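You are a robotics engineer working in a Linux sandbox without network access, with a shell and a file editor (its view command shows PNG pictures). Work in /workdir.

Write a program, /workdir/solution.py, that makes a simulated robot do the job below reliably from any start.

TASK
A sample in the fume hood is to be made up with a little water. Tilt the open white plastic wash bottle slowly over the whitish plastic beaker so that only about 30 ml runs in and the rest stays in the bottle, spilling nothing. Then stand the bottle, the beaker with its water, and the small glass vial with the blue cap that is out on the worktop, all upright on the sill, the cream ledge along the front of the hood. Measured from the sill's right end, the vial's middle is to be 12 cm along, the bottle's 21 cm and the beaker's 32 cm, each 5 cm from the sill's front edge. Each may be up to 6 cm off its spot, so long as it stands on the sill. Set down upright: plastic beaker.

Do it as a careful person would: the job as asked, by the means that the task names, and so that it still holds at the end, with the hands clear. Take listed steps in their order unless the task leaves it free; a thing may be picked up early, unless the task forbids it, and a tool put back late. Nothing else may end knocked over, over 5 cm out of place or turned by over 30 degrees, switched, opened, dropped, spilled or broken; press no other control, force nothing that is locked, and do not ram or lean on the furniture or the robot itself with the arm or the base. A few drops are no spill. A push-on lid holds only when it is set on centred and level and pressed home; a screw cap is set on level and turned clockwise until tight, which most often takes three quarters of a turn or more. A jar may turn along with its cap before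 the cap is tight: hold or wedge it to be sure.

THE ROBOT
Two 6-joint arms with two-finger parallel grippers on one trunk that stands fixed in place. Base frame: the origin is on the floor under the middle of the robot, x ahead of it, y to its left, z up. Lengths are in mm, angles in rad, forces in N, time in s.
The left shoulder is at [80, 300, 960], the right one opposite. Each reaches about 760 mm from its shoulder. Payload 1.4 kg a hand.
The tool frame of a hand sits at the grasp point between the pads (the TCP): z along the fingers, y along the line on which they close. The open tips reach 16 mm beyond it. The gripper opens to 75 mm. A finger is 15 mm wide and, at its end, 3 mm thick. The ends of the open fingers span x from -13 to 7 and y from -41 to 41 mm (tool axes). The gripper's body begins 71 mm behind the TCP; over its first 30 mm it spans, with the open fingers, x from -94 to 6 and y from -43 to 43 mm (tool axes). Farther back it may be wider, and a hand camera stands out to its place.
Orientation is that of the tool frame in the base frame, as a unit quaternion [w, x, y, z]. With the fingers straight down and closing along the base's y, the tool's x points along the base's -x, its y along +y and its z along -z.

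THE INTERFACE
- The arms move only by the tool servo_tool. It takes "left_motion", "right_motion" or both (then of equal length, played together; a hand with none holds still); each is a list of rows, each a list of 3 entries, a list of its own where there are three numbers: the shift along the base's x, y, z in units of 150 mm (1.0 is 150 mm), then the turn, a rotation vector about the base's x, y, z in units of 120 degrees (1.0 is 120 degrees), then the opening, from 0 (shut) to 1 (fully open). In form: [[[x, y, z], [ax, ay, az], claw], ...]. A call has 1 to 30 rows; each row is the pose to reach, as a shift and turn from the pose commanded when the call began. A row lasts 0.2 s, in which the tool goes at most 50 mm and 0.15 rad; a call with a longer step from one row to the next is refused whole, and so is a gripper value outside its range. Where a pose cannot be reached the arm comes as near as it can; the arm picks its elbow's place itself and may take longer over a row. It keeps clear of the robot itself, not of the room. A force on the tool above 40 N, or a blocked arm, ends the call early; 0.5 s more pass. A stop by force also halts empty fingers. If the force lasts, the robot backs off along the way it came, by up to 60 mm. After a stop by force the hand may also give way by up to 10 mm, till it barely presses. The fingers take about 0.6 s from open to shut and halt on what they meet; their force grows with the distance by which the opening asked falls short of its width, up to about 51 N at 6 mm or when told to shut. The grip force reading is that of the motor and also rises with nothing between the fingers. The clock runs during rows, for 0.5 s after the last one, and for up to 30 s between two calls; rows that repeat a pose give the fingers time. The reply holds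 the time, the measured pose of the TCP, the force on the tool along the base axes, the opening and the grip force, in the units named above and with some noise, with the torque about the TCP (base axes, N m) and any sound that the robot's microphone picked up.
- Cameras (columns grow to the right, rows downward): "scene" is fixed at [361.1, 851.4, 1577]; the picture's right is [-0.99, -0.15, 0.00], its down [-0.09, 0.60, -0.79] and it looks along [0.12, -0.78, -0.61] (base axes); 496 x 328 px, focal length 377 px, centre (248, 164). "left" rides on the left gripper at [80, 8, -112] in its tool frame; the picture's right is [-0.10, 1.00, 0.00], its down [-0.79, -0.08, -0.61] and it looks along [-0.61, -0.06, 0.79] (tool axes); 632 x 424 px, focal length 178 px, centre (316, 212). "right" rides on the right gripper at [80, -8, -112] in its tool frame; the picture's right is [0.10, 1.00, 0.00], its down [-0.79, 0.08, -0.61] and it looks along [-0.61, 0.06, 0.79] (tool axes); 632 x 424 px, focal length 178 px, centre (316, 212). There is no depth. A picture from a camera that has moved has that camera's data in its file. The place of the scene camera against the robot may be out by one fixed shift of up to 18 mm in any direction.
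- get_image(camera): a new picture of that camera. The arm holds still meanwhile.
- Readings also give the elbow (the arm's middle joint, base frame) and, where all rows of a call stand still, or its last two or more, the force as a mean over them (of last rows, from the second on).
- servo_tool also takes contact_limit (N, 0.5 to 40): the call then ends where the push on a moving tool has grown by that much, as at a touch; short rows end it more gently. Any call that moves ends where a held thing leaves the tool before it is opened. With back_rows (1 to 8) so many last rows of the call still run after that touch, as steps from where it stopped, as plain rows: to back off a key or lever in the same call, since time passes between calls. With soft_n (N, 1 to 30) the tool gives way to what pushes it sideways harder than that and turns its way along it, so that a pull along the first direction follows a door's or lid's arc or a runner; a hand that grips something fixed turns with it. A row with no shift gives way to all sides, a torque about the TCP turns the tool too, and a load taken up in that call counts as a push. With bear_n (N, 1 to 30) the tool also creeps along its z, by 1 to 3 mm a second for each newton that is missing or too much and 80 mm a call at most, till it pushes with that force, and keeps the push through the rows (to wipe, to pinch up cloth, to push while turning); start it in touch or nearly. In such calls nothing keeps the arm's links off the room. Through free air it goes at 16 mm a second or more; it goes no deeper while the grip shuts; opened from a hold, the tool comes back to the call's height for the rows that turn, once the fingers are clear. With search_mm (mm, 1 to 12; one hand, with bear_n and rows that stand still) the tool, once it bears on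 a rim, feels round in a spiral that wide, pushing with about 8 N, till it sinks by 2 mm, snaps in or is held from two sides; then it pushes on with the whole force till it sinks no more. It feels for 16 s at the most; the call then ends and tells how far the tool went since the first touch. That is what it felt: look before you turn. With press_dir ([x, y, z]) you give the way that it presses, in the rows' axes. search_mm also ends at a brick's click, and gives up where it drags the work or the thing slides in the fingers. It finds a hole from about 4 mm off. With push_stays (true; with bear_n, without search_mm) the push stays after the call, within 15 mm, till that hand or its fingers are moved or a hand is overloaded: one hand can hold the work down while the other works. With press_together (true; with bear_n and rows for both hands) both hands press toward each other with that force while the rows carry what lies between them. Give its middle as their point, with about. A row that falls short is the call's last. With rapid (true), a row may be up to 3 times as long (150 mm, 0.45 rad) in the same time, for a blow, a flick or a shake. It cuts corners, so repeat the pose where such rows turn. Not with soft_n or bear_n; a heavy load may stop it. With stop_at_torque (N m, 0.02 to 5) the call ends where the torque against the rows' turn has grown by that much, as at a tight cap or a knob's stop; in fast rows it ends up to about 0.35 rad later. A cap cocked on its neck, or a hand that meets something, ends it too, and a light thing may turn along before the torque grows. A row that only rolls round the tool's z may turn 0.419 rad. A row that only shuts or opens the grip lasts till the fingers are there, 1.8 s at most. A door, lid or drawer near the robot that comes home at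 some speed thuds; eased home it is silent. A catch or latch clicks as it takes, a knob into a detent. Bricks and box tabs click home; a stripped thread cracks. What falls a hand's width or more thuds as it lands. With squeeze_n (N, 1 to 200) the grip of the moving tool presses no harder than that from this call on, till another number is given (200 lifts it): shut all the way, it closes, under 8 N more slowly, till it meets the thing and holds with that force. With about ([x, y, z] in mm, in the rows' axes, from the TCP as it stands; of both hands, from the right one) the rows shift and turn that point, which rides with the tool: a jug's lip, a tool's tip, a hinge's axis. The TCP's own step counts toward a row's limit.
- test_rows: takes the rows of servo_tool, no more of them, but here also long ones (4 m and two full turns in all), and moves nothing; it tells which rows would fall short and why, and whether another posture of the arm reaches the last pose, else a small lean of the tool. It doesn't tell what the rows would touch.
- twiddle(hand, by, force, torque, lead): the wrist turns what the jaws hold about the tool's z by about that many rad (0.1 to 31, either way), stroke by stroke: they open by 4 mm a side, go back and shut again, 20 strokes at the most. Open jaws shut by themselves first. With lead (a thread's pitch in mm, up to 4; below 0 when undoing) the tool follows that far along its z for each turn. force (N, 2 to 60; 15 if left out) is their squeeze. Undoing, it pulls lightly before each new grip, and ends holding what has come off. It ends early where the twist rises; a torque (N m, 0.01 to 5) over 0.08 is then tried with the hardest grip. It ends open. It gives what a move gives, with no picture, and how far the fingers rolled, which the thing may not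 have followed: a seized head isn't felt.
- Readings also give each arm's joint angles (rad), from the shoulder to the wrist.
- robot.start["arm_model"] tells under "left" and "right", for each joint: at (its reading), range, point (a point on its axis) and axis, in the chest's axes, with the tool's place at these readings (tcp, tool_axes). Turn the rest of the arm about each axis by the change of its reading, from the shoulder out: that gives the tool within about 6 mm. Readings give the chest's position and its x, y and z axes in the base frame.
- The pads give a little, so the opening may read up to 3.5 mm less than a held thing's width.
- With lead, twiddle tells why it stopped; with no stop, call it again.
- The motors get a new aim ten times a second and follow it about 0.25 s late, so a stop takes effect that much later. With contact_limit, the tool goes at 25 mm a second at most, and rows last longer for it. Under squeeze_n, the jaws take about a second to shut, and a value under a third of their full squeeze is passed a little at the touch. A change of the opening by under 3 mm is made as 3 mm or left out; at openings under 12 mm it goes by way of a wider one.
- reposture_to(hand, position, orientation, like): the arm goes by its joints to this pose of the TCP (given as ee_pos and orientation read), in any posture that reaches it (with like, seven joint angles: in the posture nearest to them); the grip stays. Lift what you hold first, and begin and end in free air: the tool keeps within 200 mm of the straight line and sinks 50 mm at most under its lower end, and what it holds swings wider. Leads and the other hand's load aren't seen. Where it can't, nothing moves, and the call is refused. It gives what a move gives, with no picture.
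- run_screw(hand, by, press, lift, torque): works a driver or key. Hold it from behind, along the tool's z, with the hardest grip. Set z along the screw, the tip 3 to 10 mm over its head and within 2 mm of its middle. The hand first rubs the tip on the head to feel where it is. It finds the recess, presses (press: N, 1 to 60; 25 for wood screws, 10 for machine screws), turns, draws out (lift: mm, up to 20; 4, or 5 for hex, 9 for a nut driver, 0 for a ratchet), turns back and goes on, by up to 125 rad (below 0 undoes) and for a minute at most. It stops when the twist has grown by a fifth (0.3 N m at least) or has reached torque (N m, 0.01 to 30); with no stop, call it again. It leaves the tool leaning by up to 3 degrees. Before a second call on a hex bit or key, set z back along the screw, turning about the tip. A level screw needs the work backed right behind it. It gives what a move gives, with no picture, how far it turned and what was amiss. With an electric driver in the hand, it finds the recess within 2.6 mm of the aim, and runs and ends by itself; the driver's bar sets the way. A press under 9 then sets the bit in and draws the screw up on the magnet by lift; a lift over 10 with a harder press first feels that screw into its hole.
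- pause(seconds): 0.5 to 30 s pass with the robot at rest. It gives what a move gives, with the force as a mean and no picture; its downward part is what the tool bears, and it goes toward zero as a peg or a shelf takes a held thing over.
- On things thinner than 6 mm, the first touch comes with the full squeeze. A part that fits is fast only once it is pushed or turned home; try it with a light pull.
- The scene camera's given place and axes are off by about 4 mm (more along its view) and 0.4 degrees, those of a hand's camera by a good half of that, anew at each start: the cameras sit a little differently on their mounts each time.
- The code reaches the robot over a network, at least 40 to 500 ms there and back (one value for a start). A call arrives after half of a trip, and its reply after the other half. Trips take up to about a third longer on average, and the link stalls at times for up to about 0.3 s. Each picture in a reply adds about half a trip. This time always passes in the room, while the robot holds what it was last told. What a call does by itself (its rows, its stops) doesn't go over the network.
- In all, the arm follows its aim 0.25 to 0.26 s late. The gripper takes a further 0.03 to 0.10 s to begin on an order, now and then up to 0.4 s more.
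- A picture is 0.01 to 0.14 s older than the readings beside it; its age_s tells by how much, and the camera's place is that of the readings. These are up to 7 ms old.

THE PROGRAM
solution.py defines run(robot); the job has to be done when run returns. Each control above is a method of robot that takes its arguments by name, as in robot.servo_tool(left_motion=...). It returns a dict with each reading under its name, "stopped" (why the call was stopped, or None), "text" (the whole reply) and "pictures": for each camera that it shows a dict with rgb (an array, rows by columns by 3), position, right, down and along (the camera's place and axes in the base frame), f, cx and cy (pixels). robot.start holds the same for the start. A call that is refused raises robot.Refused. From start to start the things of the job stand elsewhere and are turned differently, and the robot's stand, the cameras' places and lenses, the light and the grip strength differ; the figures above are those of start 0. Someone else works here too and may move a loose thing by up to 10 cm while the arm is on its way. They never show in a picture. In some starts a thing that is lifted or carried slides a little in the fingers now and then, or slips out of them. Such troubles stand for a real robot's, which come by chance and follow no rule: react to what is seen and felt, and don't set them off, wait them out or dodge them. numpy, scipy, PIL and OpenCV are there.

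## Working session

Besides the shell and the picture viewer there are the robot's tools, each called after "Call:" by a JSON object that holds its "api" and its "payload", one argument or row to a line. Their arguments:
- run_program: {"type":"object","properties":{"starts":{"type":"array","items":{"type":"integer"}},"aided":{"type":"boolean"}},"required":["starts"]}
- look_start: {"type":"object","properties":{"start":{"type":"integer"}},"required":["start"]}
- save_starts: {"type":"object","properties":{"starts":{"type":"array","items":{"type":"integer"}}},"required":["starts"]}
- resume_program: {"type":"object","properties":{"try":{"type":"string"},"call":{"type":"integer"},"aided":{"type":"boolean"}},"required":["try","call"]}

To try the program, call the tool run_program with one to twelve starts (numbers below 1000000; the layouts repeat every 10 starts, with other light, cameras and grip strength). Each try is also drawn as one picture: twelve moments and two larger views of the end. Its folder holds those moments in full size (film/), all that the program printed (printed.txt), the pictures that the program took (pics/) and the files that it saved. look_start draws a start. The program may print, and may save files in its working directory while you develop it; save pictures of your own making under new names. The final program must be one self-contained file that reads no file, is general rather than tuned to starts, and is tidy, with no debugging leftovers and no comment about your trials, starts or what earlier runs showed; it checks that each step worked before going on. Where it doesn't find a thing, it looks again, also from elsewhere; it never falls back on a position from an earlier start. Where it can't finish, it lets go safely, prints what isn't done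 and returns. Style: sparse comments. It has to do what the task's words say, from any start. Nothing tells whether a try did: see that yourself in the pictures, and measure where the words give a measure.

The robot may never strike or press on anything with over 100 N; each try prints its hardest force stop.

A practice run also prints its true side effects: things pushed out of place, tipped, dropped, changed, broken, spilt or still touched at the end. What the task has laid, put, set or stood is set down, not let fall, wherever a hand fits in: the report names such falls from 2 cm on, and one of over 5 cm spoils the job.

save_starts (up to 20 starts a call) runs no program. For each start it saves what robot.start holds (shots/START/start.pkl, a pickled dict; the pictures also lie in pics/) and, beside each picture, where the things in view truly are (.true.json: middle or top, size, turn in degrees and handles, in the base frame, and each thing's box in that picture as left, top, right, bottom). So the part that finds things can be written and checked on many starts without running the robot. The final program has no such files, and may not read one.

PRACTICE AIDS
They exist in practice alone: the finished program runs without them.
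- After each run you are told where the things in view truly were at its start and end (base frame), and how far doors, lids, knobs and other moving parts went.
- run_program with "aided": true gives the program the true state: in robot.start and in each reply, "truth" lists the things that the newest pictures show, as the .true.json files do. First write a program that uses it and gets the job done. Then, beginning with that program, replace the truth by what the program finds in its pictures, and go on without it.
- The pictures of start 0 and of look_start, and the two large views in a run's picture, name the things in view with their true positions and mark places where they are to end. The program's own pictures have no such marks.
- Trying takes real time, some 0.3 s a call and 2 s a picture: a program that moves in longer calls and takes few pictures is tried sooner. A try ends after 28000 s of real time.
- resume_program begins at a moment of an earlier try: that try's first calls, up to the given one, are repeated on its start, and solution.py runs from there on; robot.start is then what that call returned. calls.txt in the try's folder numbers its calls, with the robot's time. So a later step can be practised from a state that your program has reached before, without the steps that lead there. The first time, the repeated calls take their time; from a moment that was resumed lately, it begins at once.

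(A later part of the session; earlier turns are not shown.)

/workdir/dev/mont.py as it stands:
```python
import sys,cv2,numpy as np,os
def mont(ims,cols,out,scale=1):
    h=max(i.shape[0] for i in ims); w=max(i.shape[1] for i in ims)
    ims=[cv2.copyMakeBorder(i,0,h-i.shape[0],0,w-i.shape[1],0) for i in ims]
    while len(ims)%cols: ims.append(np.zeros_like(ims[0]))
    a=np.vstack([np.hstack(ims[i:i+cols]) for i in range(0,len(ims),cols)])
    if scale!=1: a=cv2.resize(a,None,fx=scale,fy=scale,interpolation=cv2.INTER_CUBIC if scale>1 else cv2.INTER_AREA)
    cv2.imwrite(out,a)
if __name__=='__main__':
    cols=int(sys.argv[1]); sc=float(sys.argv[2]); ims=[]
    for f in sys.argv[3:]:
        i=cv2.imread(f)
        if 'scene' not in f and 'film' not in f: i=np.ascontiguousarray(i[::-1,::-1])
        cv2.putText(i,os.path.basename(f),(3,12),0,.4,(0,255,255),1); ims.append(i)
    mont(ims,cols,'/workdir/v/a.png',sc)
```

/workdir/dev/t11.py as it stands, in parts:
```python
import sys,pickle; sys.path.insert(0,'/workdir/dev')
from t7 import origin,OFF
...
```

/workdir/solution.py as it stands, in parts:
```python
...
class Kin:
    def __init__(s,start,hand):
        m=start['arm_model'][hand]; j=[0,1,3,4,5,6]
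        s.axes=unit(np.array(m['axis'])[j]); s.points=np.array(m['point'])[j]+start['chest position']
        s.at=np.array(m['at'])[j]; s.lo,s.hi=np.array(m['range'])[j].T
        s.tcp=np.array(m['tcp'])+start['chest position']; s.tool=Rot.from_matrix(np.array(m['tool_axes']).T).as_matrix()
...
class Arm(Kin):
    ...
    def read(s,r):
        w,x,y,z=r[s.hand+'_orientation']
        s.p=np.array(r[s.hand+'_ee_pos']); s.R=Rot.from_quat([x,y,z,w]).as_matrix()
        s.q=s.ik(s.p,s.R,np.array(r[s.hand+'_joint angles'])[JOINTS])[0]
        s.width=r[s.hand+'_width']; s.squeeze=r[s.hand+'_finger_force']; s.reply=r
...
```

```bash
cd /workdir
mkdir -p src; cat > src/a_base.py <<'EOF'
"""Pours 30 ml from the wash bottle into the beaker, then stands both and the vial on the sill.

Places are in the hood frame, in mm: its origin is the right end of the sill's front edge,
x points into the hood, y along the sill to the left, z up.
"""
import cv2
import numpy as np
from scipy.optimize import least_squares
from scipy.spatial.transform import Rotation

UP = np.array([0.0, 0.0, 1.0])
SILL_EDGES = np.array([[91.2, 0.0], [9.2, 0.0], [-8.1, -34.8], [-8.4, -61.4]])
SILL_BACK = SILL_EDGES[0, 0]
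WORKTOP = -22.0
WRIST = 190.0


class Failed(Exception):
    pass


def unit(v):
    return v / np.maximum(np.linalg.norm(v, axis=-1, keepdims=True), 1e-9)


def rot(vector):
    return Rotation.from_rotvec(vector).as_matrix()


def rotvec(matrix):
    return Rotation.from_matrix(matrix).as_rotvec()


def angle(a, b):
    return np.degrees(np.arccos(np.clip(a @ b, -1, 1)))


def heading(yaw, pitch):
    """Tool axes with the fingers pitched down from level and the camera under the hand."""
    turn = Rotation.from_euler("ZY", [yaw, pitch], degrees=True).as_matrix()
    return turn @ np.array([[0.0, 0, 1], [0, 1, 0], [-1, 0, 0]])


def grid(*axes):
    return np.stack(np.meshgrid(*axes, indexing="ij"), -1).reshape(-1, len(axes))


def gripper_parts(width):
    """Corners of the fingers, the gripper's body and the wrist, in tool axes."""
    finger = np.vstack([grid([-8, 6], [0, 3], [16]), grid([-90, 6], [0, 24], [-62, -71])])
    finger = finger + [0, width / 2, 0]
    body = grid([-94, 6], [-43, 43], [-71, -101])
    return [finger, finger * [1, -1, 1], body, grid([-76, -12], [-32, 32], [-101, -WRIST])]


EOF
cat > src/b_view.py <<'EOF'
def sample(image, uv):
    flat = uv.reshape(-1, 2).astype(np.float32)
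    count = len(flat)
    flat = np.vstack([flat, np.zeros((1024 - count % 1024, 2), np.float32)])
    found = cv2.remap(image, flat.reshape(-1, 1024, 2), None, cv2.INTER_LINEAR)
    return found.reshape((-1,) + image.shape[2:])[:count].reshape(uv.shape[:-1] + image.shape[2:])


class View:
    """A hand camera's picture. Its pose is in the arm's readings until set_frame is called."""

    def __init__(self, picture, tcp, tool, width):
        self.rgb = np.ascontiguousarray(picture["rgb"], np.uint8)
        self.focal = picture["f"]
        self.centre = np.array([picture["cx"], picture["cy"]]) - 0.5
        self.eye = np.array(picture["position"], float)
        self.axes = np.array([picture[k] for k in ("right", "down", "along")], float)
        self.smooth = cv2.GaussianBlur(self.rgb.astype(np.float32), (0, 0), 0.7)
        gx, gy = (cv2.Scharr(self.smooth, -1, i, 1 - i) / 32 for i in (1, 0))
        xx, yy, xy = (gx * gx).mean(2), (gy * gy).mean(2), (gx * gy).mean(2)
        self.tensor = np.dstack([xx, yy, xy])
        self.edge = np.dstack([xx - yy, 2 * xy]) / (xx + yy + 6)[..., None]
        self.free = np.pad(np.ones(np.subtract(xx.shape, 6), np.uint8), 3)
        for part in gripper_parts(width):
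            self.hide(tcp + part @ tool.T)

    def set_frame(self, turn, shift):
        self.eye, self.axes = (self.eye - shift) @ turn, self.axes @ turn

    def hide(self, points):
        if ((points - self.eye) @ self.axes[2]).min() > 5:
            hull = cv2.convexHull(self.pixels(points).round().astype(np.int32))
            cv2.fillConvexPoly(self.free, hull, 0)
            cv2.polylines(self.free, [hull], True, 0, 3)

    def pixels(self, points):
        local = (points - self.eye) @ self.axes.T
        return self.centre + self.focal * local[..., :2] / np.maximum(local[..., 2:], 1)

    def rays(self, uv):
        flat = (uv - self.centre) / self.focal
        return unit(np.concatenate([flat, np.ones_like(flat[..., :1])], -1) @ self.axes)

    def sees(self, points):
        ray = points - self.eye
        over_sill = self.eye[2] + ray[..., 2] * (SILL_BACK - self.eye[0]) / np.maximum(ray[..., 0], 1)
        clear = (points[..., 0] < SILL_BACK) | (over_sill > 1) | (points[..., 2] > 0)
        return clear & (sample(self.free, self.pixels(points)) > 0)

    def agreement(self, uv, normal, edge=None):
        """Near 1 where the picture has an edge with that normal, below 0 where one crosses it."""
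        found = sample(self.edge if edge is None else edge, uv)
        nx, ny = normal[..., 0], normal[..., 1]
        return found[..., 0] * (nx * nx - ny * ny) + found[..., 1] * 2 * nx * ny

    def nearest_edges(self, uv, normal, reach):
        steps = np.arange(-reach, reach + 0.01, 0.25)
        xx, yy, xy = sample(self.tensor, uv[:, None] + steps[:, None] * normal[:, None]).transpose(2, 0, 1)
        nx, ny = normal[:, :1], normal[:, 1:]
        across = xx * nx * nx + yy * ny * ny + 2 * xy * nx * ny
        strength = np.sqrt(np.maximum(5 * across - 4 * (xx + yy), 0))
        peak = np.zeros_like(strength)
        peak[:, 1:-1] = (strength[:, 1:-1] >= strength[:, :-2]) & (strength[:, 1:-1] > strength[:, 2:])
        weight = peak * strength / (strength + 4)
        best = (weight * np.exp(-(steps / reach) ** 2)).argmax(1)[:, None]
        top = np.take_along_axis(strength, best, 1)
        mass = (np.abs(steps - steps[best]) <= 1) * (np.maximum(strength - 0.6 * top, 0) + 1e-9)
        offset = (mass * steps).sum(1) / mass.sum(1)
        return uv + offset[:, None] * normal, np.take_along_axis(weight, best, 1)[:, 0]

    def segments(self):
        """The end rays and pixel lengths of the straight edges in the picture."""
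        found = cv2.createLineSegmentDetector().detect(cv2.cvtColor(self.rgb, cv2.COLOR_RGB2GRAY))[0]
        ends = np.zeros((0, 2, 2)) if found is None else found.reshape(-1, 2, 2)
        length = np.linalg.norm(ends[:, 0] - ends[:, 1], axis=1)
        keep = (length > 18) & (sample(self.free, ends.mean(1)) > 0)
        return self.rays(ends[keep]), length[keep]


def room_axes(rays, length, guess, doubt):
    """The rotation near guess that puts the straight edges along its three axes, and their length."""
    normal, middle = unit(np.cross(rays[:, 0], rays[:, 1])), unit(rays.sum(1))
    axes, rows = guess, np.arange(len(length))
    for spread in np.repeat(np.geomspace(doubt, 0.004, 5), 4):
        lever = np.sqrt(1.02 - (middle @ axes) ** 2)
        errors = normal @ axes / lever
        which = np.abs(errors).argmin(1)
        error, variance = errors[rows, which], spread ** 2 + (0.25 / length) ** 2
        fit = 1 / (1 + error ** 2 / variance)
        weight = length / 60 / variance * fit ** 2
        slope = np.cross(axes.T[which], normal) / lever[rows, which, None]
        stiffness = slope.T @ (weight[:, None] * slope) + np.eye(3) * 4 / doubt ** 2
        pull = slope.T @ (weight * error) + rotvec(axes @ guess.T) * 4 / doubt ** 2
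        axes = rot(-np.linalg.solve(stiffness, pull)) @ axes
    return axes, length @ fit


def eye_over_sill(rays, length, guess, doubt):
    """The camera's x and z at which the edges along y fall on the sill's, and how many of those do."""
    normal, middle = unit(np.cross(rays[:, 0], rays[:, 1])), unit(rays.sum(1))
    along = np.abs(normal[:, 1]) < 0.005 + 0.5 / length
    dip, length = np.arctan2(-middle[along, 2], middle[along, 0]), length[along]
    dips = np.arange(0, 2.8, 0.0005)
    eye = guess
    for reach, count, spread in ((2.5 * doubt, 201, 0.005), (doubt / 10 + 1, 41, 0.003)):
        votes = np.sqrt(np.minimum(np.exp(-0.5 * ((dips[:, None] - dip) / spread) ** 2) @ length, 300))
        eyes = eye + grid(*[np.linspace(-reach, reach, count)] * 2)
        seen = np.arctan2(eyes[:, 1:] - SILL_EDGES[:, 1], SILL_EDGES[:, 0] - eyes[:, :1])
        support = np.interp(seen, dips, votes)
        best = (support.sum(1) - 1.5 * (((eyes - guess) / doubt) ** 2).sum(1)).argmax()
        eye = eyes[best]
    return eye, (support[best] > 4).sum()


def sill_end(view):
    """The y at which the sill's cream front face gives way to the dark panel, or None."""
    y = view.eye[1] + np.arange(-350, 450, 2.0)
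    face, under = (np.c_[x + 0 * y, y, z + 0 * y] for x, z in ((-4, -27), (-8, -48)))
    seen = view.sees(face) & view.sees(under)
    light, dark = (sample(view.smooth, view.pixels(p[seen])).mean(1) + 8 for p in (face, under))
    contrast = np.log(light / dark)
    if len(contrast) < 100:
        return None
    on_sill = np.clip(contrast / np.percentile(contrast, 75), 0, 1) - 0.5
    end = np.cumsum(on_sill).argmin()
    if end < 10 or on_sill[end:].sum() < 20:
        return None
    return y[seen][end] + 1


EOF
cat > dev/loc.py <<'EOF'
import sys,pickle,glob; sys.path.insert(0,'/workdir/dev')
exec(''.join(open(f).read() for f in sorted(glob.glob('/workdir/src/[abc]_*.py'))))
from mont import mont
np.set_printoptions(precision=1,suppress=True,linewidth=170)
OFF={0:(0,0),1:(0,0),2:(-100,50),3:(-100,0),4:(-50,0),5:(-100,50),6:(-100,0),7:(-50,0),8:(-100,0),9:(-50,0)}
def origin(s): return np.array([505+OFF[s%10][0],-260+OFF[s%10][1],918.])
def tool_of(pic,hand):
    s=1 if hand=='right' else -1
    A=Rotation.from_matrix(np.array([[.1*s,1,0],[-.79,.08*s,-.61],[-.61,.06*s,.79]])).as_matrix(); R=np.array([pic['right'],pic['down'],pic['along']]).T@A
    return np.array(pic['position'])-R@[80,-8*s,-112],R
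def draw(v,uvs,box=None,s=4,flip=True,cols=((0,255,0),(0,0,255),(255,0,255),(0,255,255)),text=''):
    al=np.vstack(uvs)
    if box is None: box=np.r_[np.maximum(al.min(0)-8,0),np.minimum(al.max(0)+8,v.rgb.shape[1::-1])]
    x0,y0,x1,y1=box
    M=np.array([[s,0,-s*x0],[0,s,-s*y0]],float)
    im=cv2.warpAffine(np.ascontiguousarray(v.rgb[...,::-1]),M,(int((x1-x0)*s),int((y1-y0)*s)),flags=cv2.INTER_CUBIC)
    for j,u in enumerate(uvs):
        for p in u: cv2.circle(im,(int(round((p[0]-x0)*s)),int(round((p[1]-y0)*s))),1,cols[j%len(cols)],-1)
    im=np.ascontiguousarray(im[::-1,::-1]) if flip else im
    cv2.putText(im,text,(3,12),0,.42,(0,255,255),1); return im
def place(pic,hand,frame,width=75,pR=None,doubt=(.03,8)):
    p,R=pR or tool_of(pic,hand); v=View(pic,p,R,width); r,ln=v.segments(); Q0,t0=frame
    w=p-WRIST*R[:,2]; Q,sup=room_axes(r,ln,Q0,doubt[0]); t=w-Q@((w-t0)@Q0)
    eye=(v.eye-t)@Q; e,n=eye_over_sill(r@Q,ln,eye[[0,2]],doubt[1]); d=np.array([e[0]-eye[0],0,e[1]-eye[2]])
    if n>=2: t=t-Q@d
    v.set_frame(Q,t); v.info=(int(sup/100),n,d[[0,2]]); return v,(Q,t)
EOF
cat > dev/t13.py <<'EOF'
from loc import *
import time
for s in range(1,11):
    log=pickle.load(open(f'/workdir/runs/005_start{s}/log.pkl','rb')); o=origin(s); out=[]
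    for i in (0,3,1):
        e=log[i]; t0=time.time()
        v,(Q,t)=place(e['pic'],e['cam'],(np.eye(3),np.array([450,0,900.])),doubt=(.08,100)); y=sill_end(v)
        out.append('%s %s %s %s'%(e['cam'][0]+e['tag'][0],v.info[:2],(np.array(e['pic']['position'])-o-v.eye+[0,y or 0,0]).round(),y is None))
    print(s,*out,time.time()-t0)
EOF
cd dev; python3 t13.py
```

```text
1 rf (37, np.int64(3)) [-8.  2.  7.] False rm (45, np.int64(4)) [  3. 265.   4.] True lf (34, np.int64(4)) [-16. 256.   7.] True 0.06675338745117188
2 rf (37, np.int64(3)) [ 1. -5.  4.] False rm (39, np.int64(4)) [  7. 209.   0.] True lf (34, np.int64(4)) [ -9. 211.   8.] True 0.06254982948303223
3 rf (34, np.int64(4)) [-3. -5.  5.] False rm (39, np.int64(4)) [  3. 254.   2.] True lf (36, np.int64(4)) [ -4. 262.   4.] True 0.06586480140686035
4 rf (41, np.int64(3)) [-12.   5.   6.] False rm (43, np.int64(4)) [ -2. 266.   3.] True lf (35, np.int64(4)) [ -9. 263.  10.] True 0.06282663345336914
5 rf (34, np.int64(3)) [-6. -3.  6.] False rm (43, np.int64(4)) [  1. 210.   1.] True lf (36, np.int64(4)) [-12. 210.   7.] True 0.06218552589416504
6 rf (32, np.int64(3)) [-0.  2.  6.] False rm (44, np.int64(4)) [  6. 261.   3.] True lf (28, np.int64(4)) [  5. 264.   2.] True 0.06108427047729492
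7 rf (37, np.int64(3)) [-16.   8.   7.] False rm (42, np.int64(4)) [ -8. 262.   5.] True lf (32, np.int64(4)) [ -5. 261.   3.] True 0.061165809631347656
8 rf (33, np.int64(4)) [-7.  5.  5.] False rm (45, np.int64(4)) [ -1. 265.   4.] True lf (37, np.int64(4)) [  2. 265.   7.] True 0.0627753734588623
9 rf (40, np.int64(4)) [-6. -6.  8.] False rm (45, np.int64(4)) [  5. 255.   3.] True lf (33, np.int64(4)) [ -8. 257.  10.] True 0.06248736381530762
10 rf (42, np.int64(3)) [-9. -3.  6.] False rm (42, np.int64(4)) [ -1. 257.   4.] True lf (29, np.int64(4)) [-11. 256.   7.] True 0.06317687034606934
```

```bash
cd /workdir; cat > src/c_things.py <<'EOF'
class Shape:
    """A round vessel, as outline pieces (radius, height, radius, height, count) and
    rings (radius, height, half the arc that faces the camera, count)."""

    def __init__(self, sides, rings):
        rows = []
        for r1, z1, r2, z2, count in sides:
            for t, side in grid((np.arange(count) + 0.5) / count, [1, -1]):
                rows.append((r1 + (r2 - r1) * t, z1 + (z2 - z1) * t, (r2 - r1) / (z2 - z1), side, 0))
        for r, z, arc, count in rings:
            rows += [(r, z, 0, 0, np.radians(arc) * ((2 * i + 1) / count - 1)) for i in range(count)]
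        self.r, self.z, self.slope, self.side, self.around = np.array(rows).T

    def outline(self, view, foot, axis):
        """Points of the outline, their pixels and the outline's normals there."""
        foot = foot[..., None, :]
        height = (view.eye - foot) @ axis
        front = view.eye - foot - height[..., None] * axis
        cosine = (self.r - self.slope * (self.z - height)) / np.linalg.norm(front, axis=-1)
        around = np.where(self.side == 0, self.around, self.side * np.arccos(np.clip(cosine, -0.95, 0.95)))
        front = unit(front)
        out = np.cos(around)[..., None] * front + np.sin(around)[..., None] * np.cross(axis, front)
        points = foot + self.z[:, None] * axis + self.r[:, None] * out
        tangent = np.where(self.side[:, None] == 0, np.cross(axis, out), axis + self.slope[:, None] * out)
        uv = view.pixels(points)
        return points, uv, unit(view.pixels(points + 0.2 * tangent) - uv)[..., ::-1] * [1, -1]

    def score(self, view, foot, axis, edge=None):
        points, uv, normal = self.outline(view, foot, axis)
        seen = view.sees(points)
        total = (view.agreement(uv, normal, edge) * seen).sum(-1)
        return total / np.maximum(seen.sum(-1), 0.65 * len(self.r))

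    def fit(self, view, foot, axis, doubt, lean, reaches=(4, 2.5, 1.5)):
        """Foot, axis and score of the best outline near a guess; doubt is in mm, lean in degrees."""
        across = unit(np.cross(axis, view.eye - foot))
        tilts = np.radians([across, np.cross(axis, across)])

        def pose(x):
            leaning = unit(axis + x[3:] @ tilts)
            return foot + x[:3] + 60 * (axis - leaning), leaning

        x = np.zeros(5)
        for reach in reaches:
            points, uv, normal = self.outline(view, *pose(x))
            found, weight = view.nearest_edges(uv, normal, reach)
            weight = weight * view.sees(points) * 3 / reach

            def errors(x):
                miss = ((self.outline(view, *pose(x))[1] - found) * normal).sum(1) * weight
                return np.r_[np.sign(miss) * np.sqrt(np.log1p(miss ** 2)), x[:3] / doubt, x[3:] / lean]

            x = least_squares(errors, x, max_nfev=12).x
        return (*pose(x), self.score(view, *pose(x)))


BOTTLE = Shape([(36.5, 8, 37, 88, 16), (37, 90.8, 33.4, 96.6, 2), (32.4, 97.1, 14.6, 108.7, 7),
                (13.6, 111, 13.6, 126, 5)], [(13.6, 127, 180, 16), (34, 0, 60, 12)])
BEAKER = Shape([(29.3, 6, 30.8, 82, 14)], [(34, 88, 180, 40), (29.3, 0, 70, 10)])
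VIAL = Shape([(13.5, 4, 13.5, 55, 8), (12.5, 64, 12.5, 82, 5)], [(12.5, 84, 180, 12), (12.5, 63, 75, 6), (13, 0, 70, 6)])


EOF
cat > dev/t14.py <<'EOF'
from loc import *
ims=[]
def survey(s):
    log=pickle.load(open(f'/workdir/runs/005_start{s}/log.pkl','rb')); o=origin(s); F={}; out={}
    for i,e in enumerate(log):
        if e['cam']=='scene': continue
        c=e['cam']; v,F[c]=place(e['pic'],c,F.get(c,(np.eye(3),o)),doubt=(.03,8) if c in F else (.08,30))
        out[c[0]+e['tag'][0]]=v
    return out
def truth(s): return dict(bottle=np.array([147,125,-22.]) if s%10==1 else np.array([143,106,-22.]),beaker=np.array([135.3,291.5,-20]),vial=np.array([215,120,-22.]))
if __name__=='__main__':
  for s,f in ((0,'006_start0'),(3,'006_start3')):
    log=pickle.load(open(f'/workdir/runs/{f}/log.pkl','rb')); F=(np.eye(3),origin(s)); T=truth(s)
    for i in (0,1,2,3,4,5,9):
        e=log[i]; v,F=place(e['pic'],'right',F,e['w'],(e['p'],e['R']),doubt=(.08,30) if i==0 else (.03,8)); print(e['tag'],v.info,np.degrees(rotvec(F[0])),F[1]-origin(s))
        if i in (2,9):
          for S,P,a,l in ((BOTTLE,T['bottle'],UP,2),(BEAKER,T['beaker'],unit(np.array([-.07,.1,1])),5),(VIAL,T['vial'],UP,2)):
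            if (i,S) in((9,BOTTLE),(2,VIAL),(2,BEAKER)): continue
            P1,a1,sc=S.fit(v,P,a,5,l,(6,4,2.5,1.5)); print('   ',P1-P,a1*57,sc)
            X,uv,n=S.outline(v,P1,a1); ims.append(draw(v,[uv[v.sees(X)]],s=5 if S is not BOTTLE else 3.5))
  mont(ims,3,'/workdir/v/a.png')
EOF
cd dev; python3 t14.py
```

```text
mid (31, np.int64(4), array([ 4.3, -2.6])) [-1.4 -0.6  1.6] [ 0.1 -2.1  5.9]
in110 (23, np.int64(2), array([-1.1,  2.4])) [-1.8 -0.7  1.2] [ 1.2 -4.1  4.1]
in60 (27, np.int64(1), array([0.3, 1.2])) [-1.6 -0.7  1.2] [ 1.4 -3.6  4. ]
    [-1.3 -3.4 -1.5] [-0.7  0.3 57. ] 0.6613480733452358
in35 (16, np.int64(1), array([1. , 1.1])) [-1.8 -0.7  1.3] [ 1.6 -4.   4.2]
in-3 (18, np.int64(1), array([0.8, 1.4])) [-1.8 -0.8  1.4] [ 1.9 -3.9  4.2]
lift (18, np.int64(1), array([0.8, 0.8])) [-1.6 -0.9  1. ] [ 1.4 -3.6  4. ]
level0 (12, np.int64(1), array([-1.8, -2.1])) [-1.4 -1.1  1.3] [ 3.  -2.5  3.9]
    [3.6 0.5 0.3] [-6.6  0.7 56.6] 0.5158022405500141
    [ 2.4 -3.1  0.9] [-0.5  0.  57. ] 0.7124541796424478
mid (30, np.int64(4), array([-5.4, -0.8])) [-2.8  2.  -0.5] [ -3.9 -13.9  -0.9]
in110 (15, np.int64(2), array([-4.4,  1.6])) [-2.4  2.3 -0.6] [ -1.1 -12.9  -3.6]
in60 (24, np.int64(2), array([-3.1,  0.1])) [-2.3  2.4 -0.7] [  1.6 -12.5  -4.1]
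    [-0.4  5.  -0.5] [ 0.2 -0.6 57. ] 0.24116066245849757
in35 (15, np.int64(1), array([-0.3, -1.3])) [-2.1  2.4 -0.7] [  1.7 -12.1  -4.3]
in-3 (14, np.int64(1), array([-1.1, -2.4])) [-2.4  2.3 -1.2] [  1.3 -13.   -3.8]
lift (16, np.int64(1), array([-1.1, -1.3])) [-2.4  2.2 -0.9] [  2.1 -12.7  -3.9]
level0 (16, np.int64(1), array([-1.6, -1.4])) [-2.4  2.  -0.7] [  3.  -12.5  -3.7]
    [-5.   4.4 -1.7] [-1.1  7.4 56.5] 0.3741809031745551
    [ 2.6 -5.7  2. ] [-0.5  5.5 56.7] 0.4063699082519881
```

View /workdir/v/a.png

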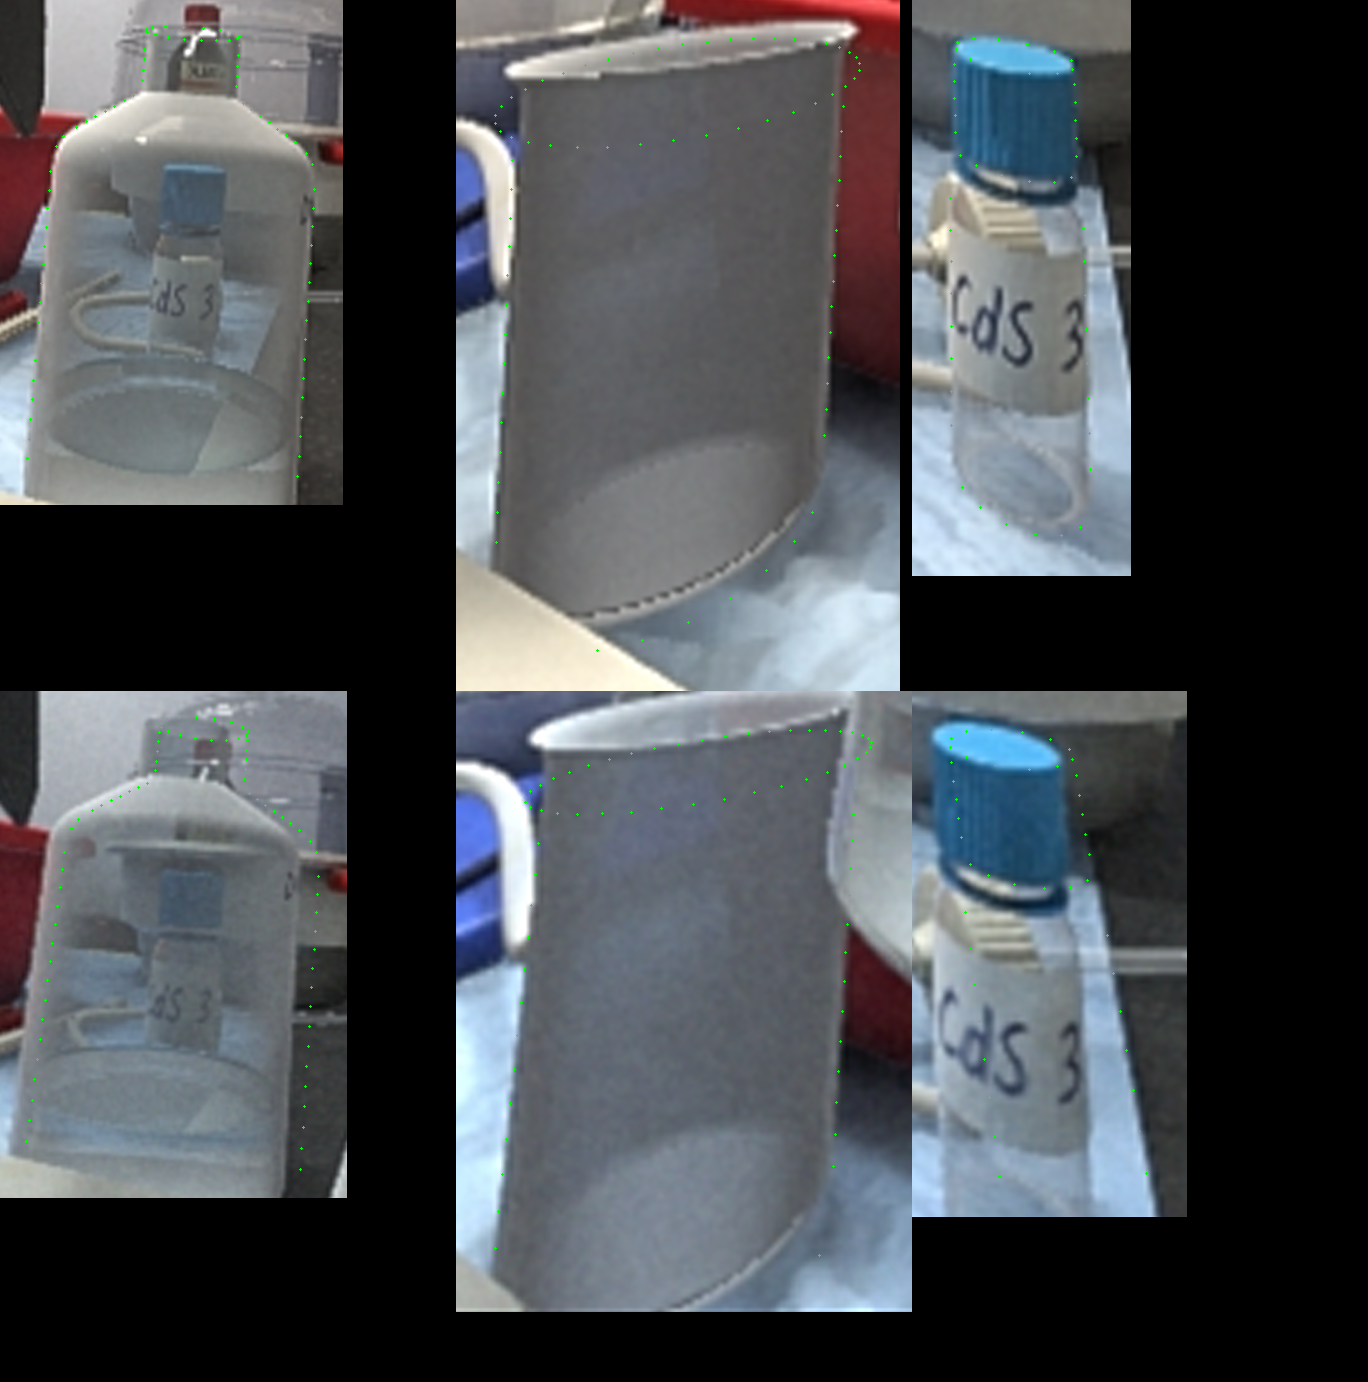

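```bash
cd /workdir; python3 - <<'EOF'
s=open('src/c_things.py').read()
s=s.replace('''

BOTTLE = ''','''
    def search(self, view, feet, axes, doubt, lean, tries=5):
        """The best fit that starts from any of these feet and axes."""
        edge = cv2.GaussianBlur(view.edge, (0, 0), 1.3)
        starts = [(part + 60 * (axes[0] - axis), axis) for axis in axes
                  for part in np.array_split(feet, len(feet) // 2000 + 1)]
        scores = np.concatenate([self.score(view, part, axis, edge) for part, axis in starts])
        feet = np.vstack([part for part, _ in starts])
        axes = np.vstack([np.tile(axis, (len(part), 1)) for part, axis in starts])
        fits = []
        for _ in range(tries):
            best = scores.argmax()
            fits.append(self.fit(view, feet[best], axes[best], doubt, lean))
            scores[np.linalg.norm(feet + 60 * axes - feet[best] - 60 * axes[best], axis=1) < 6] = -1
        return max(fits, key=lambda fit: fit[2])

    def search_near(self, view, foot, axis, span=12, lean=2):
        ray = unit(foot + 60 * axis - view.eye)
        across = unit(np.cross(ray, axis))
        steps = np.linspace(-span, span, 15)
        shifts = grid(steps, steps, [-span / 2, 0, span / 2]) @ [across, np.cross(ray, across), ray]
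        return self.search(view, foot + shifts, [axis], span / 2, lean, tries=3)


BOTTLE = ''')
open('src/c_things.py','w').write(s)
s=open('dev/loc.py').read().replace('if n>=2:','if n>=1:'); open('dev/loc.py','w').write(s)
EOF
cat > dev/t15.py <<'EOF'
from t14 import *
D={'bottle':[],'beaker':[],'vial':[]}; SH=dict(bottle=BOTTLE,beaker=BEAKER,vial=VIAL); AX=dict(bottle=UP,vial=UP,beaker=unit(np.array([-.07,.1,1])))
def add(n,v,s,tag):
    P=truth(s)[n]+(4*UP if n=='beaker' else 0); P1,a,sc=SH[n].search_near(v,P,AX[n],12,5 if n=='beaker' else 1)
    D[n].append((s,tag,v,P1,a,sc)); return '%s %s%s %.2f'%(tag,(P1-truth(s)[n]).round().astype(int),(a[:2]*57).round().astype(int),sc)
out={n:[] for n in D}
for s in range(1,11):
    V=survey(s)
    for n,tags in (('bottle','rm ro ln'),('beaker','rm ro lm ln'),('vial','ro ln')): out[n].append('%d '%s+' | '.join(add(n,V[t],s,t) for t in tags.split()))
for s,f in ((0,'006_start0'),(3,'006_start3')):
    log=pickle.load(open(f'/workdir/runs/{f}/log.pkl','rb')); F=(np.eye(3),origin(s))
    for i in (0,1,2,3,4,5,9):
        e=log[i]; v,F=place(e['pic'],'right',F,e['w'],(e['p'],e['R']),doubt=(.08,30) if i==0 else (.03,8))
        if i<4: out['bottle'].append(add('bottle',v,s,e['tag']))
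        if i==9: out['beaker'].append(add('beaker',v,s,e['tag'])); out['vial'].append(add('vial',v,s,e['tag']))
for n in out: print(n,*out[n],sep='\n')
ims=[]
for n in D:
    for s,tag,v,P,a,sc in D[n]:
        if s in (1,7) and tag in ('ro','ln'):
            X,uv,_=SH[n].outline(v,P,a); ims.append(draw(v,[uv[v.sees(X)]],s=4.5,text='%d %s'%(s,tag)))
mont(ims,4,'/workdir/v/a.png')
EOF
cd dev; time python3 t15.py
```

```text
bottle
1 rm [ 0  6 -1][0 1] 0.60 | ro [-3 12  2][0 0] 0.78 | ln [-1  1  0][0 0] 0.80
2 rm [ 3 -6 -3][1 0] 0.71 | ro [-1 -6  0][1 0] 0.77 | ln [ 4 -5  1][ 0 -1] 0.73
3 rm [ 3 -1 -2][0 0] 0.68 | ro [-3  2  2][0 0] 0.73 | ln [ 3 -7  1][1 0] 0.79
4 rm [ 1  3 -2][1 0] 0.72 | ro [-3  5  2][0 0] 0.75 | ln [ 4 -3  1][0 0] 0.74
5 rm [ 2 -2 -2][1 0] 0.72 | ro [-1 -2  0][1 0] 0.76 | ln [-1 -9  1][0 0] 0.76
6 rm [ 2  1 -3][1 0] 0.69 | ro [-3  3  2][1 0] 0.75 | ln [ -2 -16   1][0 0] 0.74
7 rm [ 1 12 -2][0 1] 0.71 | ro [-15  19  -3][ 0 -1] 0.37 | ln [-1 10  1][0 0] 0.73
8 rm [ 1  5 -2][0 1] 0.70 | ro [-3  6  2][1 0] 0.75 | ln [-1 -6  1][0 0] 0.79
9 rm [  1 -20  -3][0 0] 0.66 | ro [-3  4 -1][-1 -1] 0.21 | ln [3 1 1][1 0] 0.78
10 rm [ 1 -8 -2][0 0] 0.70 | ro [-4 -7  2][1 0] 0.75 | ln [ 5 -1  1][0 0] 0.74
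mid [ 4 -4 -2][0 1] 0.71
in110 [ 1 -3  0][0 0] 0.69
in60 [-1 -3  0][-1  0] 0.66
in35 [-1 -1  0][2 1] 0.74
mid [ 4  0 -2][0 1] 0.78
in110 [0 4 0][0 0] 0.65
in60 [-3  9  0][0 0] 0.70
in35 [-3  9  0][1 1] 0.76
beaker
1 rm [-2  6  4][-2  6] 0.83 | ro [-4 12  7][-2  7] 0.90 | lm [-2 -1  4][-2  8] 0.80 | ln [-4  0  6][-2  8] 0.91
2 rm [ 0 -5  4][-2  7] 0.86 | ro [-4 -5  7][-2  7] 0.90 | lm [0 1 4][-2  8] 0.82 | ln [-4  1  6][-2  8] 0.88
3 rm [-1 -2  5][-2  6] 0.85 | ro [-4  2  8][-2  7] 0.90 | lm [-2  1  4][-2  8] 0.84 | ln [-3 -2  6][-2  8] 0.93
4 rm [-3  2  5][-2  6] 0.80 | ro [-5  5  8][-2  7] 0.90 | lm [0 5 4][-2  9] 0.80 | ln [-4  4  6][-2  8] 0.88
5 rm [-3 -2  5][-1  7] 0.85 | ro [-4  0  7][-1  7] 0.91 | lm [ 0 -9  4][-2  8] 0.82 | ln [ -3 -10   6][-2  8] 0.91
6 rm [-2  0  4][-2  7] 0.83 | ro [-4  3  8][-2  7] 0.90 | lm [-4 -8  7][-2  8] 0.81 | ln [ -3 -18   6][-2  8] 0.91
7 rm [-3 11  5][-2  7] 0.76 | ro [-5 19  8][-2  6] 0.89 | lm [-1 10  5][-2  9] 0.80 | ln [-3  8  6][-2  8] 0.87
8 rm [-1  4  4][-2  6] 0.83 | ro [-4  6  8][-2  7] 0.91 | lm [-1 -2  4][-2  8] 0.84 | ln [-3 -7  6][-2  8] 0.88
9 rm [  1 -20   2][-2  6] 0.86 | ro [ -4 -24   8][-2  6] 0.89 | lm [0 5 4][-2  8] 0.83 | ln [-3  7  6][-2  8] 0.92
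10 rm [ -2 -10   4][-2  7] 0.86 | ro [-5 -8  8][-2  7] 0.89 | lm [-1  5  5][-2  8] 0.80 | ln [-3  7  6][-2  8] 0.90
level0 [-4 -5  6][-2  7] 0.86
level0 [-7  5  8][-2  7] 0.76
vial
1 ro [-8 13  3][0 0] 0.36 | ln [  8 -11  -4][0 0] 0.43
2 ro [ 7 -6 -3][0 1] 0.34 | ln [ 4 -5 -2][1 0] 0.62
3 ro [5 1 0][0 1] 0.36 | ln [ 2 -5 -2][1 0] 0.60
4 ro [-6  6  3][0 0] 0.25 | ln [ 6 -5 -3][1 1] 0.62
5 ro [-2 -1  1][-1  0] 0.40 | ln [  0 -11   0][0 0] 0.54
6 ro [ 6  2 -3][0 1] 0.38 | ln [  2 -22  -1][1 0] 0.59
7 ro [ 9 -9  0][0 1] 0.31 | ln [ 6  0 -4][1 0] 0.62
8 ro [ 3  5 -2][0 1] 0.26 | ln [ 1 -9 -1][1 0] 0.62
9 ro [  1   7 -12][-1 -1] 0.22 | ln [ 4  0 -2][1 1] 0.64
10 ro [ 5 -9 -2][0 1] 0.33 | ln [ 8 -4 -4][1 1] 0.61
level0 [ 0 -3  0][0 0] 0.72
level0 [1 5 0][ 0 -1] 0.70
real	0m21.044s
user	0m20.420s
sys	0m0.888s
```

View /workdir/v/a.png

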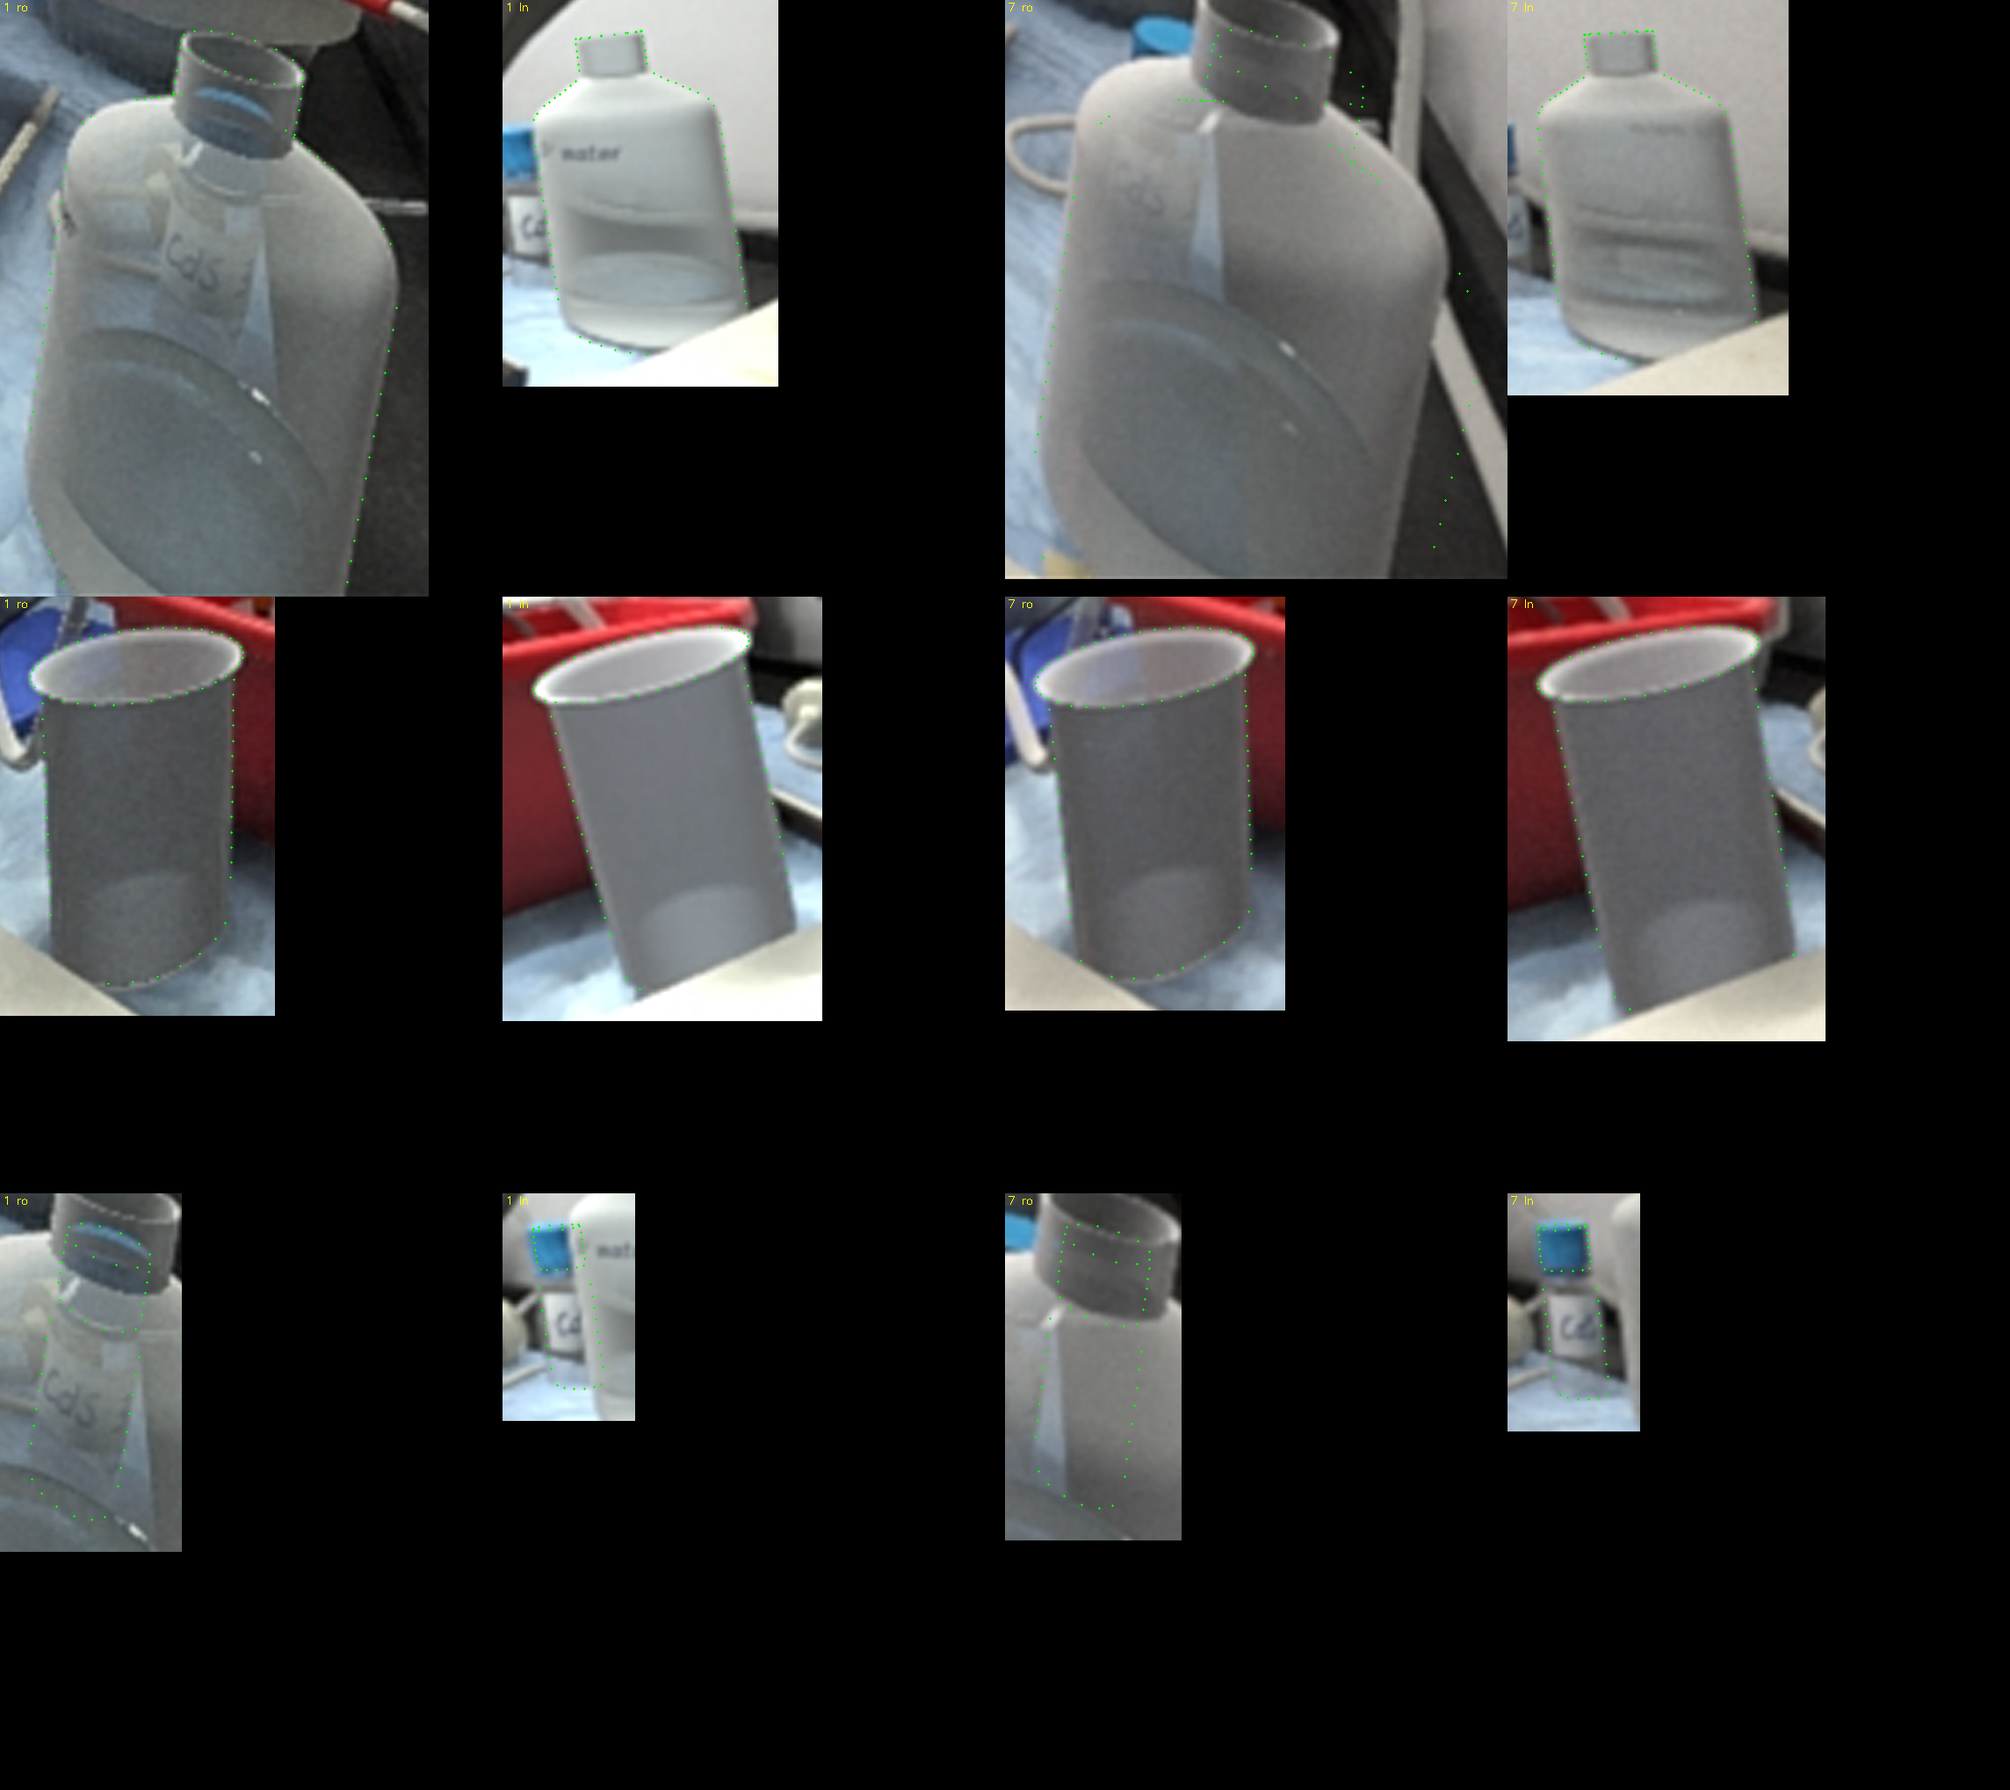

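```bash
cd /workdir; cat > dev/t16.py <<'EOF'
from t14 import *
np.set_printoptions(precision=2,suppress=True,linewidth=170)
def ring(view,foot,axis,x,r=35.8):
    front=unit(np.cross(np.cross(axis,view.eye-foot),axis)); side=np.cross(axis,front)
    phi=np.radians(np.r_[np.linspace(-65,65,27),np.linspace(115,245,27)])
    def at(phi):
        out=r*(np.cos(phi)[:,None]*front+np.sin(phi)[:,None]*side)
        n=UP+x[...,1,None]*front+x[...,2,None]*side
        z=x[...,0,None]-(n@out.T)/(n@axis)[...,None]
        return view.pixels(foot+out+z[...,None]*axis)
    uv=at(phi); return uv,unit(at(phi+.01)-uv)[...,::-1]*[1,-1]
def level(view,foot,axis):
    g=grid(np.arange(6,60,.4),np.linspace(-.09,.09,13),np.linspace(-.06,.06,7)); uv,n=ring(view,foot,axis,g)
    a=view.agreement(uv,n); sc=np.minimum(a[:,:27].mean(1),a[:,27:].mean(1))+a.mean(1); x=g[sc.argmax()]
    for reach in (1.5,1):
        uv,n=ring(view,foot,axis,x); q,w=view.nearest_edges(uv,n,reach)
        x=least_squares(lambda x:((ring(view,foot,axis,x)[0]-q)*n).sum(1)*w,x,loss='cauchy',f_scale=.3).x
    uv,n=ring(view,foot,axis,x); a=view.agreement(uv,n)
    return x,a[:27].mean(),a[27:].mean(),uv
if __name__=='__main__':
  ims=[]
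  for s,f in ((0,'006_start0'),(3,'006_start3')):
    log=pickle.load(open(f'/workdir/runs/{f}/log.pkl','rb')); F=(np.eye(3),origin(s)); T=truth(s)
    at=np.array([-np.cos(np.radians(25)),0,-np.sin(np.radians(25))]); ft=-74*at
    for i in (0,1,2,3,4,5,6,7,8,9,36,37,38,39,40):
        e=log[i]; v,F=place(e['pic'],'right',F,e['w'],(e['p'],e['R']),doubt=(.08,30) if i==0 else (.03,8))
        if i<5: continue
        p,R=(e['p']-F[1])@F[0],F[0].T@e['R']
        P,a,sc=BOTTLE.search_near(v,p+R@ft,R@at,8,4); ft,at=(P-p)@R,a@R
        x,s1,s2,uv=level(v,P,a); print(s,e['tag'],ft+74*at,np.degrees([at[1],np.arctan2(-at[2],-at[0])]),'%.2f'%sc,a[:2]*57,'h %.2f'%x[0],np.degrees(x[1:]),'%.2f %.2f'%(s1,s2))
        if i in (9,39): X,u,n=BOTTLE.outline(v,P,a); ims.append(draw(v,[u[v.sees(X)],uv],s=4.2))
  mont(ims,4,'/workdir/v/a.png')
EOF
cd dev; time python3 t16.py
```

```text
0 lift [-3.96 -0.73  1.59] [-0.34 25.46] 0.68 [7.51 1.82] h 9.33 [ 5.91 -0.03] 0.81 0.47
0 level0 [-3.93 -0.63  0.6 ] [-0.82 28.72] 0.66 [-0.7  -2.93] h 20.53 [-0.23  0.53] 0.64 0.75
0 level0 [-1.91 -0.75  0.55] [-0.87 31.36] 0.67 [-3.06 -3.87] h 21.94 [-0.11  0.53] 0.71 0.76
0 level0 [-1.91 -0.69  0.39] [-0.86 31.45] 0.66 [-3.18 -3.84] h 21.86 [-0.12  0.53] 0.70 0.75
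0 level0 [-1.92 -0.74  0.51] [-0.85 31.58] 0.67 [-3.41 -3.86] h 21.84 [-0.07  0.37] 0.69 0.74
0 level1 [ 0.71 -0.61  0.85] [-0.57 32.34] 0.78 [-4.84 -4.51] h 17.87 [1.57 0.07] 0.50 0.72
0 level1 [ 0.63 -0.66  0.93] [-0.54 32.23] 0.77 [-4.72 -4.52] h 17.91 [1.45 0.23] 0.46 0.72
0 level1 [ 0.58 -0.53  0.97] [-0.59 32.22] 0.75 [-4.64 -4.54] h 17.48 [2.08 0.69] 0.42 0.72
0 level1 [ 0.66 -0.56  0.91] [-0.59 32.35] 0.76 [-4.66 -4.37] h 17.91 [1.28 0.15] 0.44 0.72
0 above [-1.5  -0.54  0.87] [-0.52 31.33] 0.76 [-2.   -2.35] h 57.66 [ 0.05 -1.09] 0.49 0.89
3 lift [4.04 0.29 1.15] [-0.45 25.77] 0.79 [3.36 1.35] h 22.77 [-0.84 -0.05] 0.61 0.76
3 level0 [6.75 0.68 1.2 ] [-0.79 27.5 ] 0.72 [-2.72 -3.79] h 24.53 [-0.06 -0.08] 0.76 0.95
3 level0 [6.87 0.75 1.08] [-0.83 27.78] 0.73 [-2.95 -3.71] h 24.51 [-0.2  -0.25] 0.77 0.95
3 level0 [6.55 0.8  1.12] [-0.91 27.58] 0.72 [-2.64 -3.77] h 24.55 [-0.25 -0.11] 0.79 0.95
3 level0 [6.41 0.95 0.81] [-1.26 28.58] 0.76 [-3.69 -4.57] h 24.48 [ 0.06 -0.02] 0.79 0.96
3 level1 [6.13 0.85 0.45] [-0.92 28.05] 0.74 [-2.55 -4.03] h 17.13 [-0.33  0.07] 0.44 0.90
3 level1 [6.12 0.82 0.5 ] [-0.83 27.84] 0.71 [-2.34 -3.66] h 17.23 [-0.42 -0.19] 0.43 0.88
3 level1 [6.13 0.7  0.44] [-0.81 27.82] 0.71 [-2.19 -3.76] h 33.61 [2.07 1.95] 0.43 0.71
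3 level1 [6.17 0.71 0.39] [-0.9  27.83] 0.72 [-2.32 -3.81] h 17.26 [-0.43 -0.19] 0.46 0.90
3 above [6.29 1.01 0.67] [-1.05 28.  ] 0.76 [ 0.39 -0.81] h 16.64 [-0.02  0.51] 0.43 0.84
real	0m8.825s
user	0m11.534s
sys	0m0.516s
```

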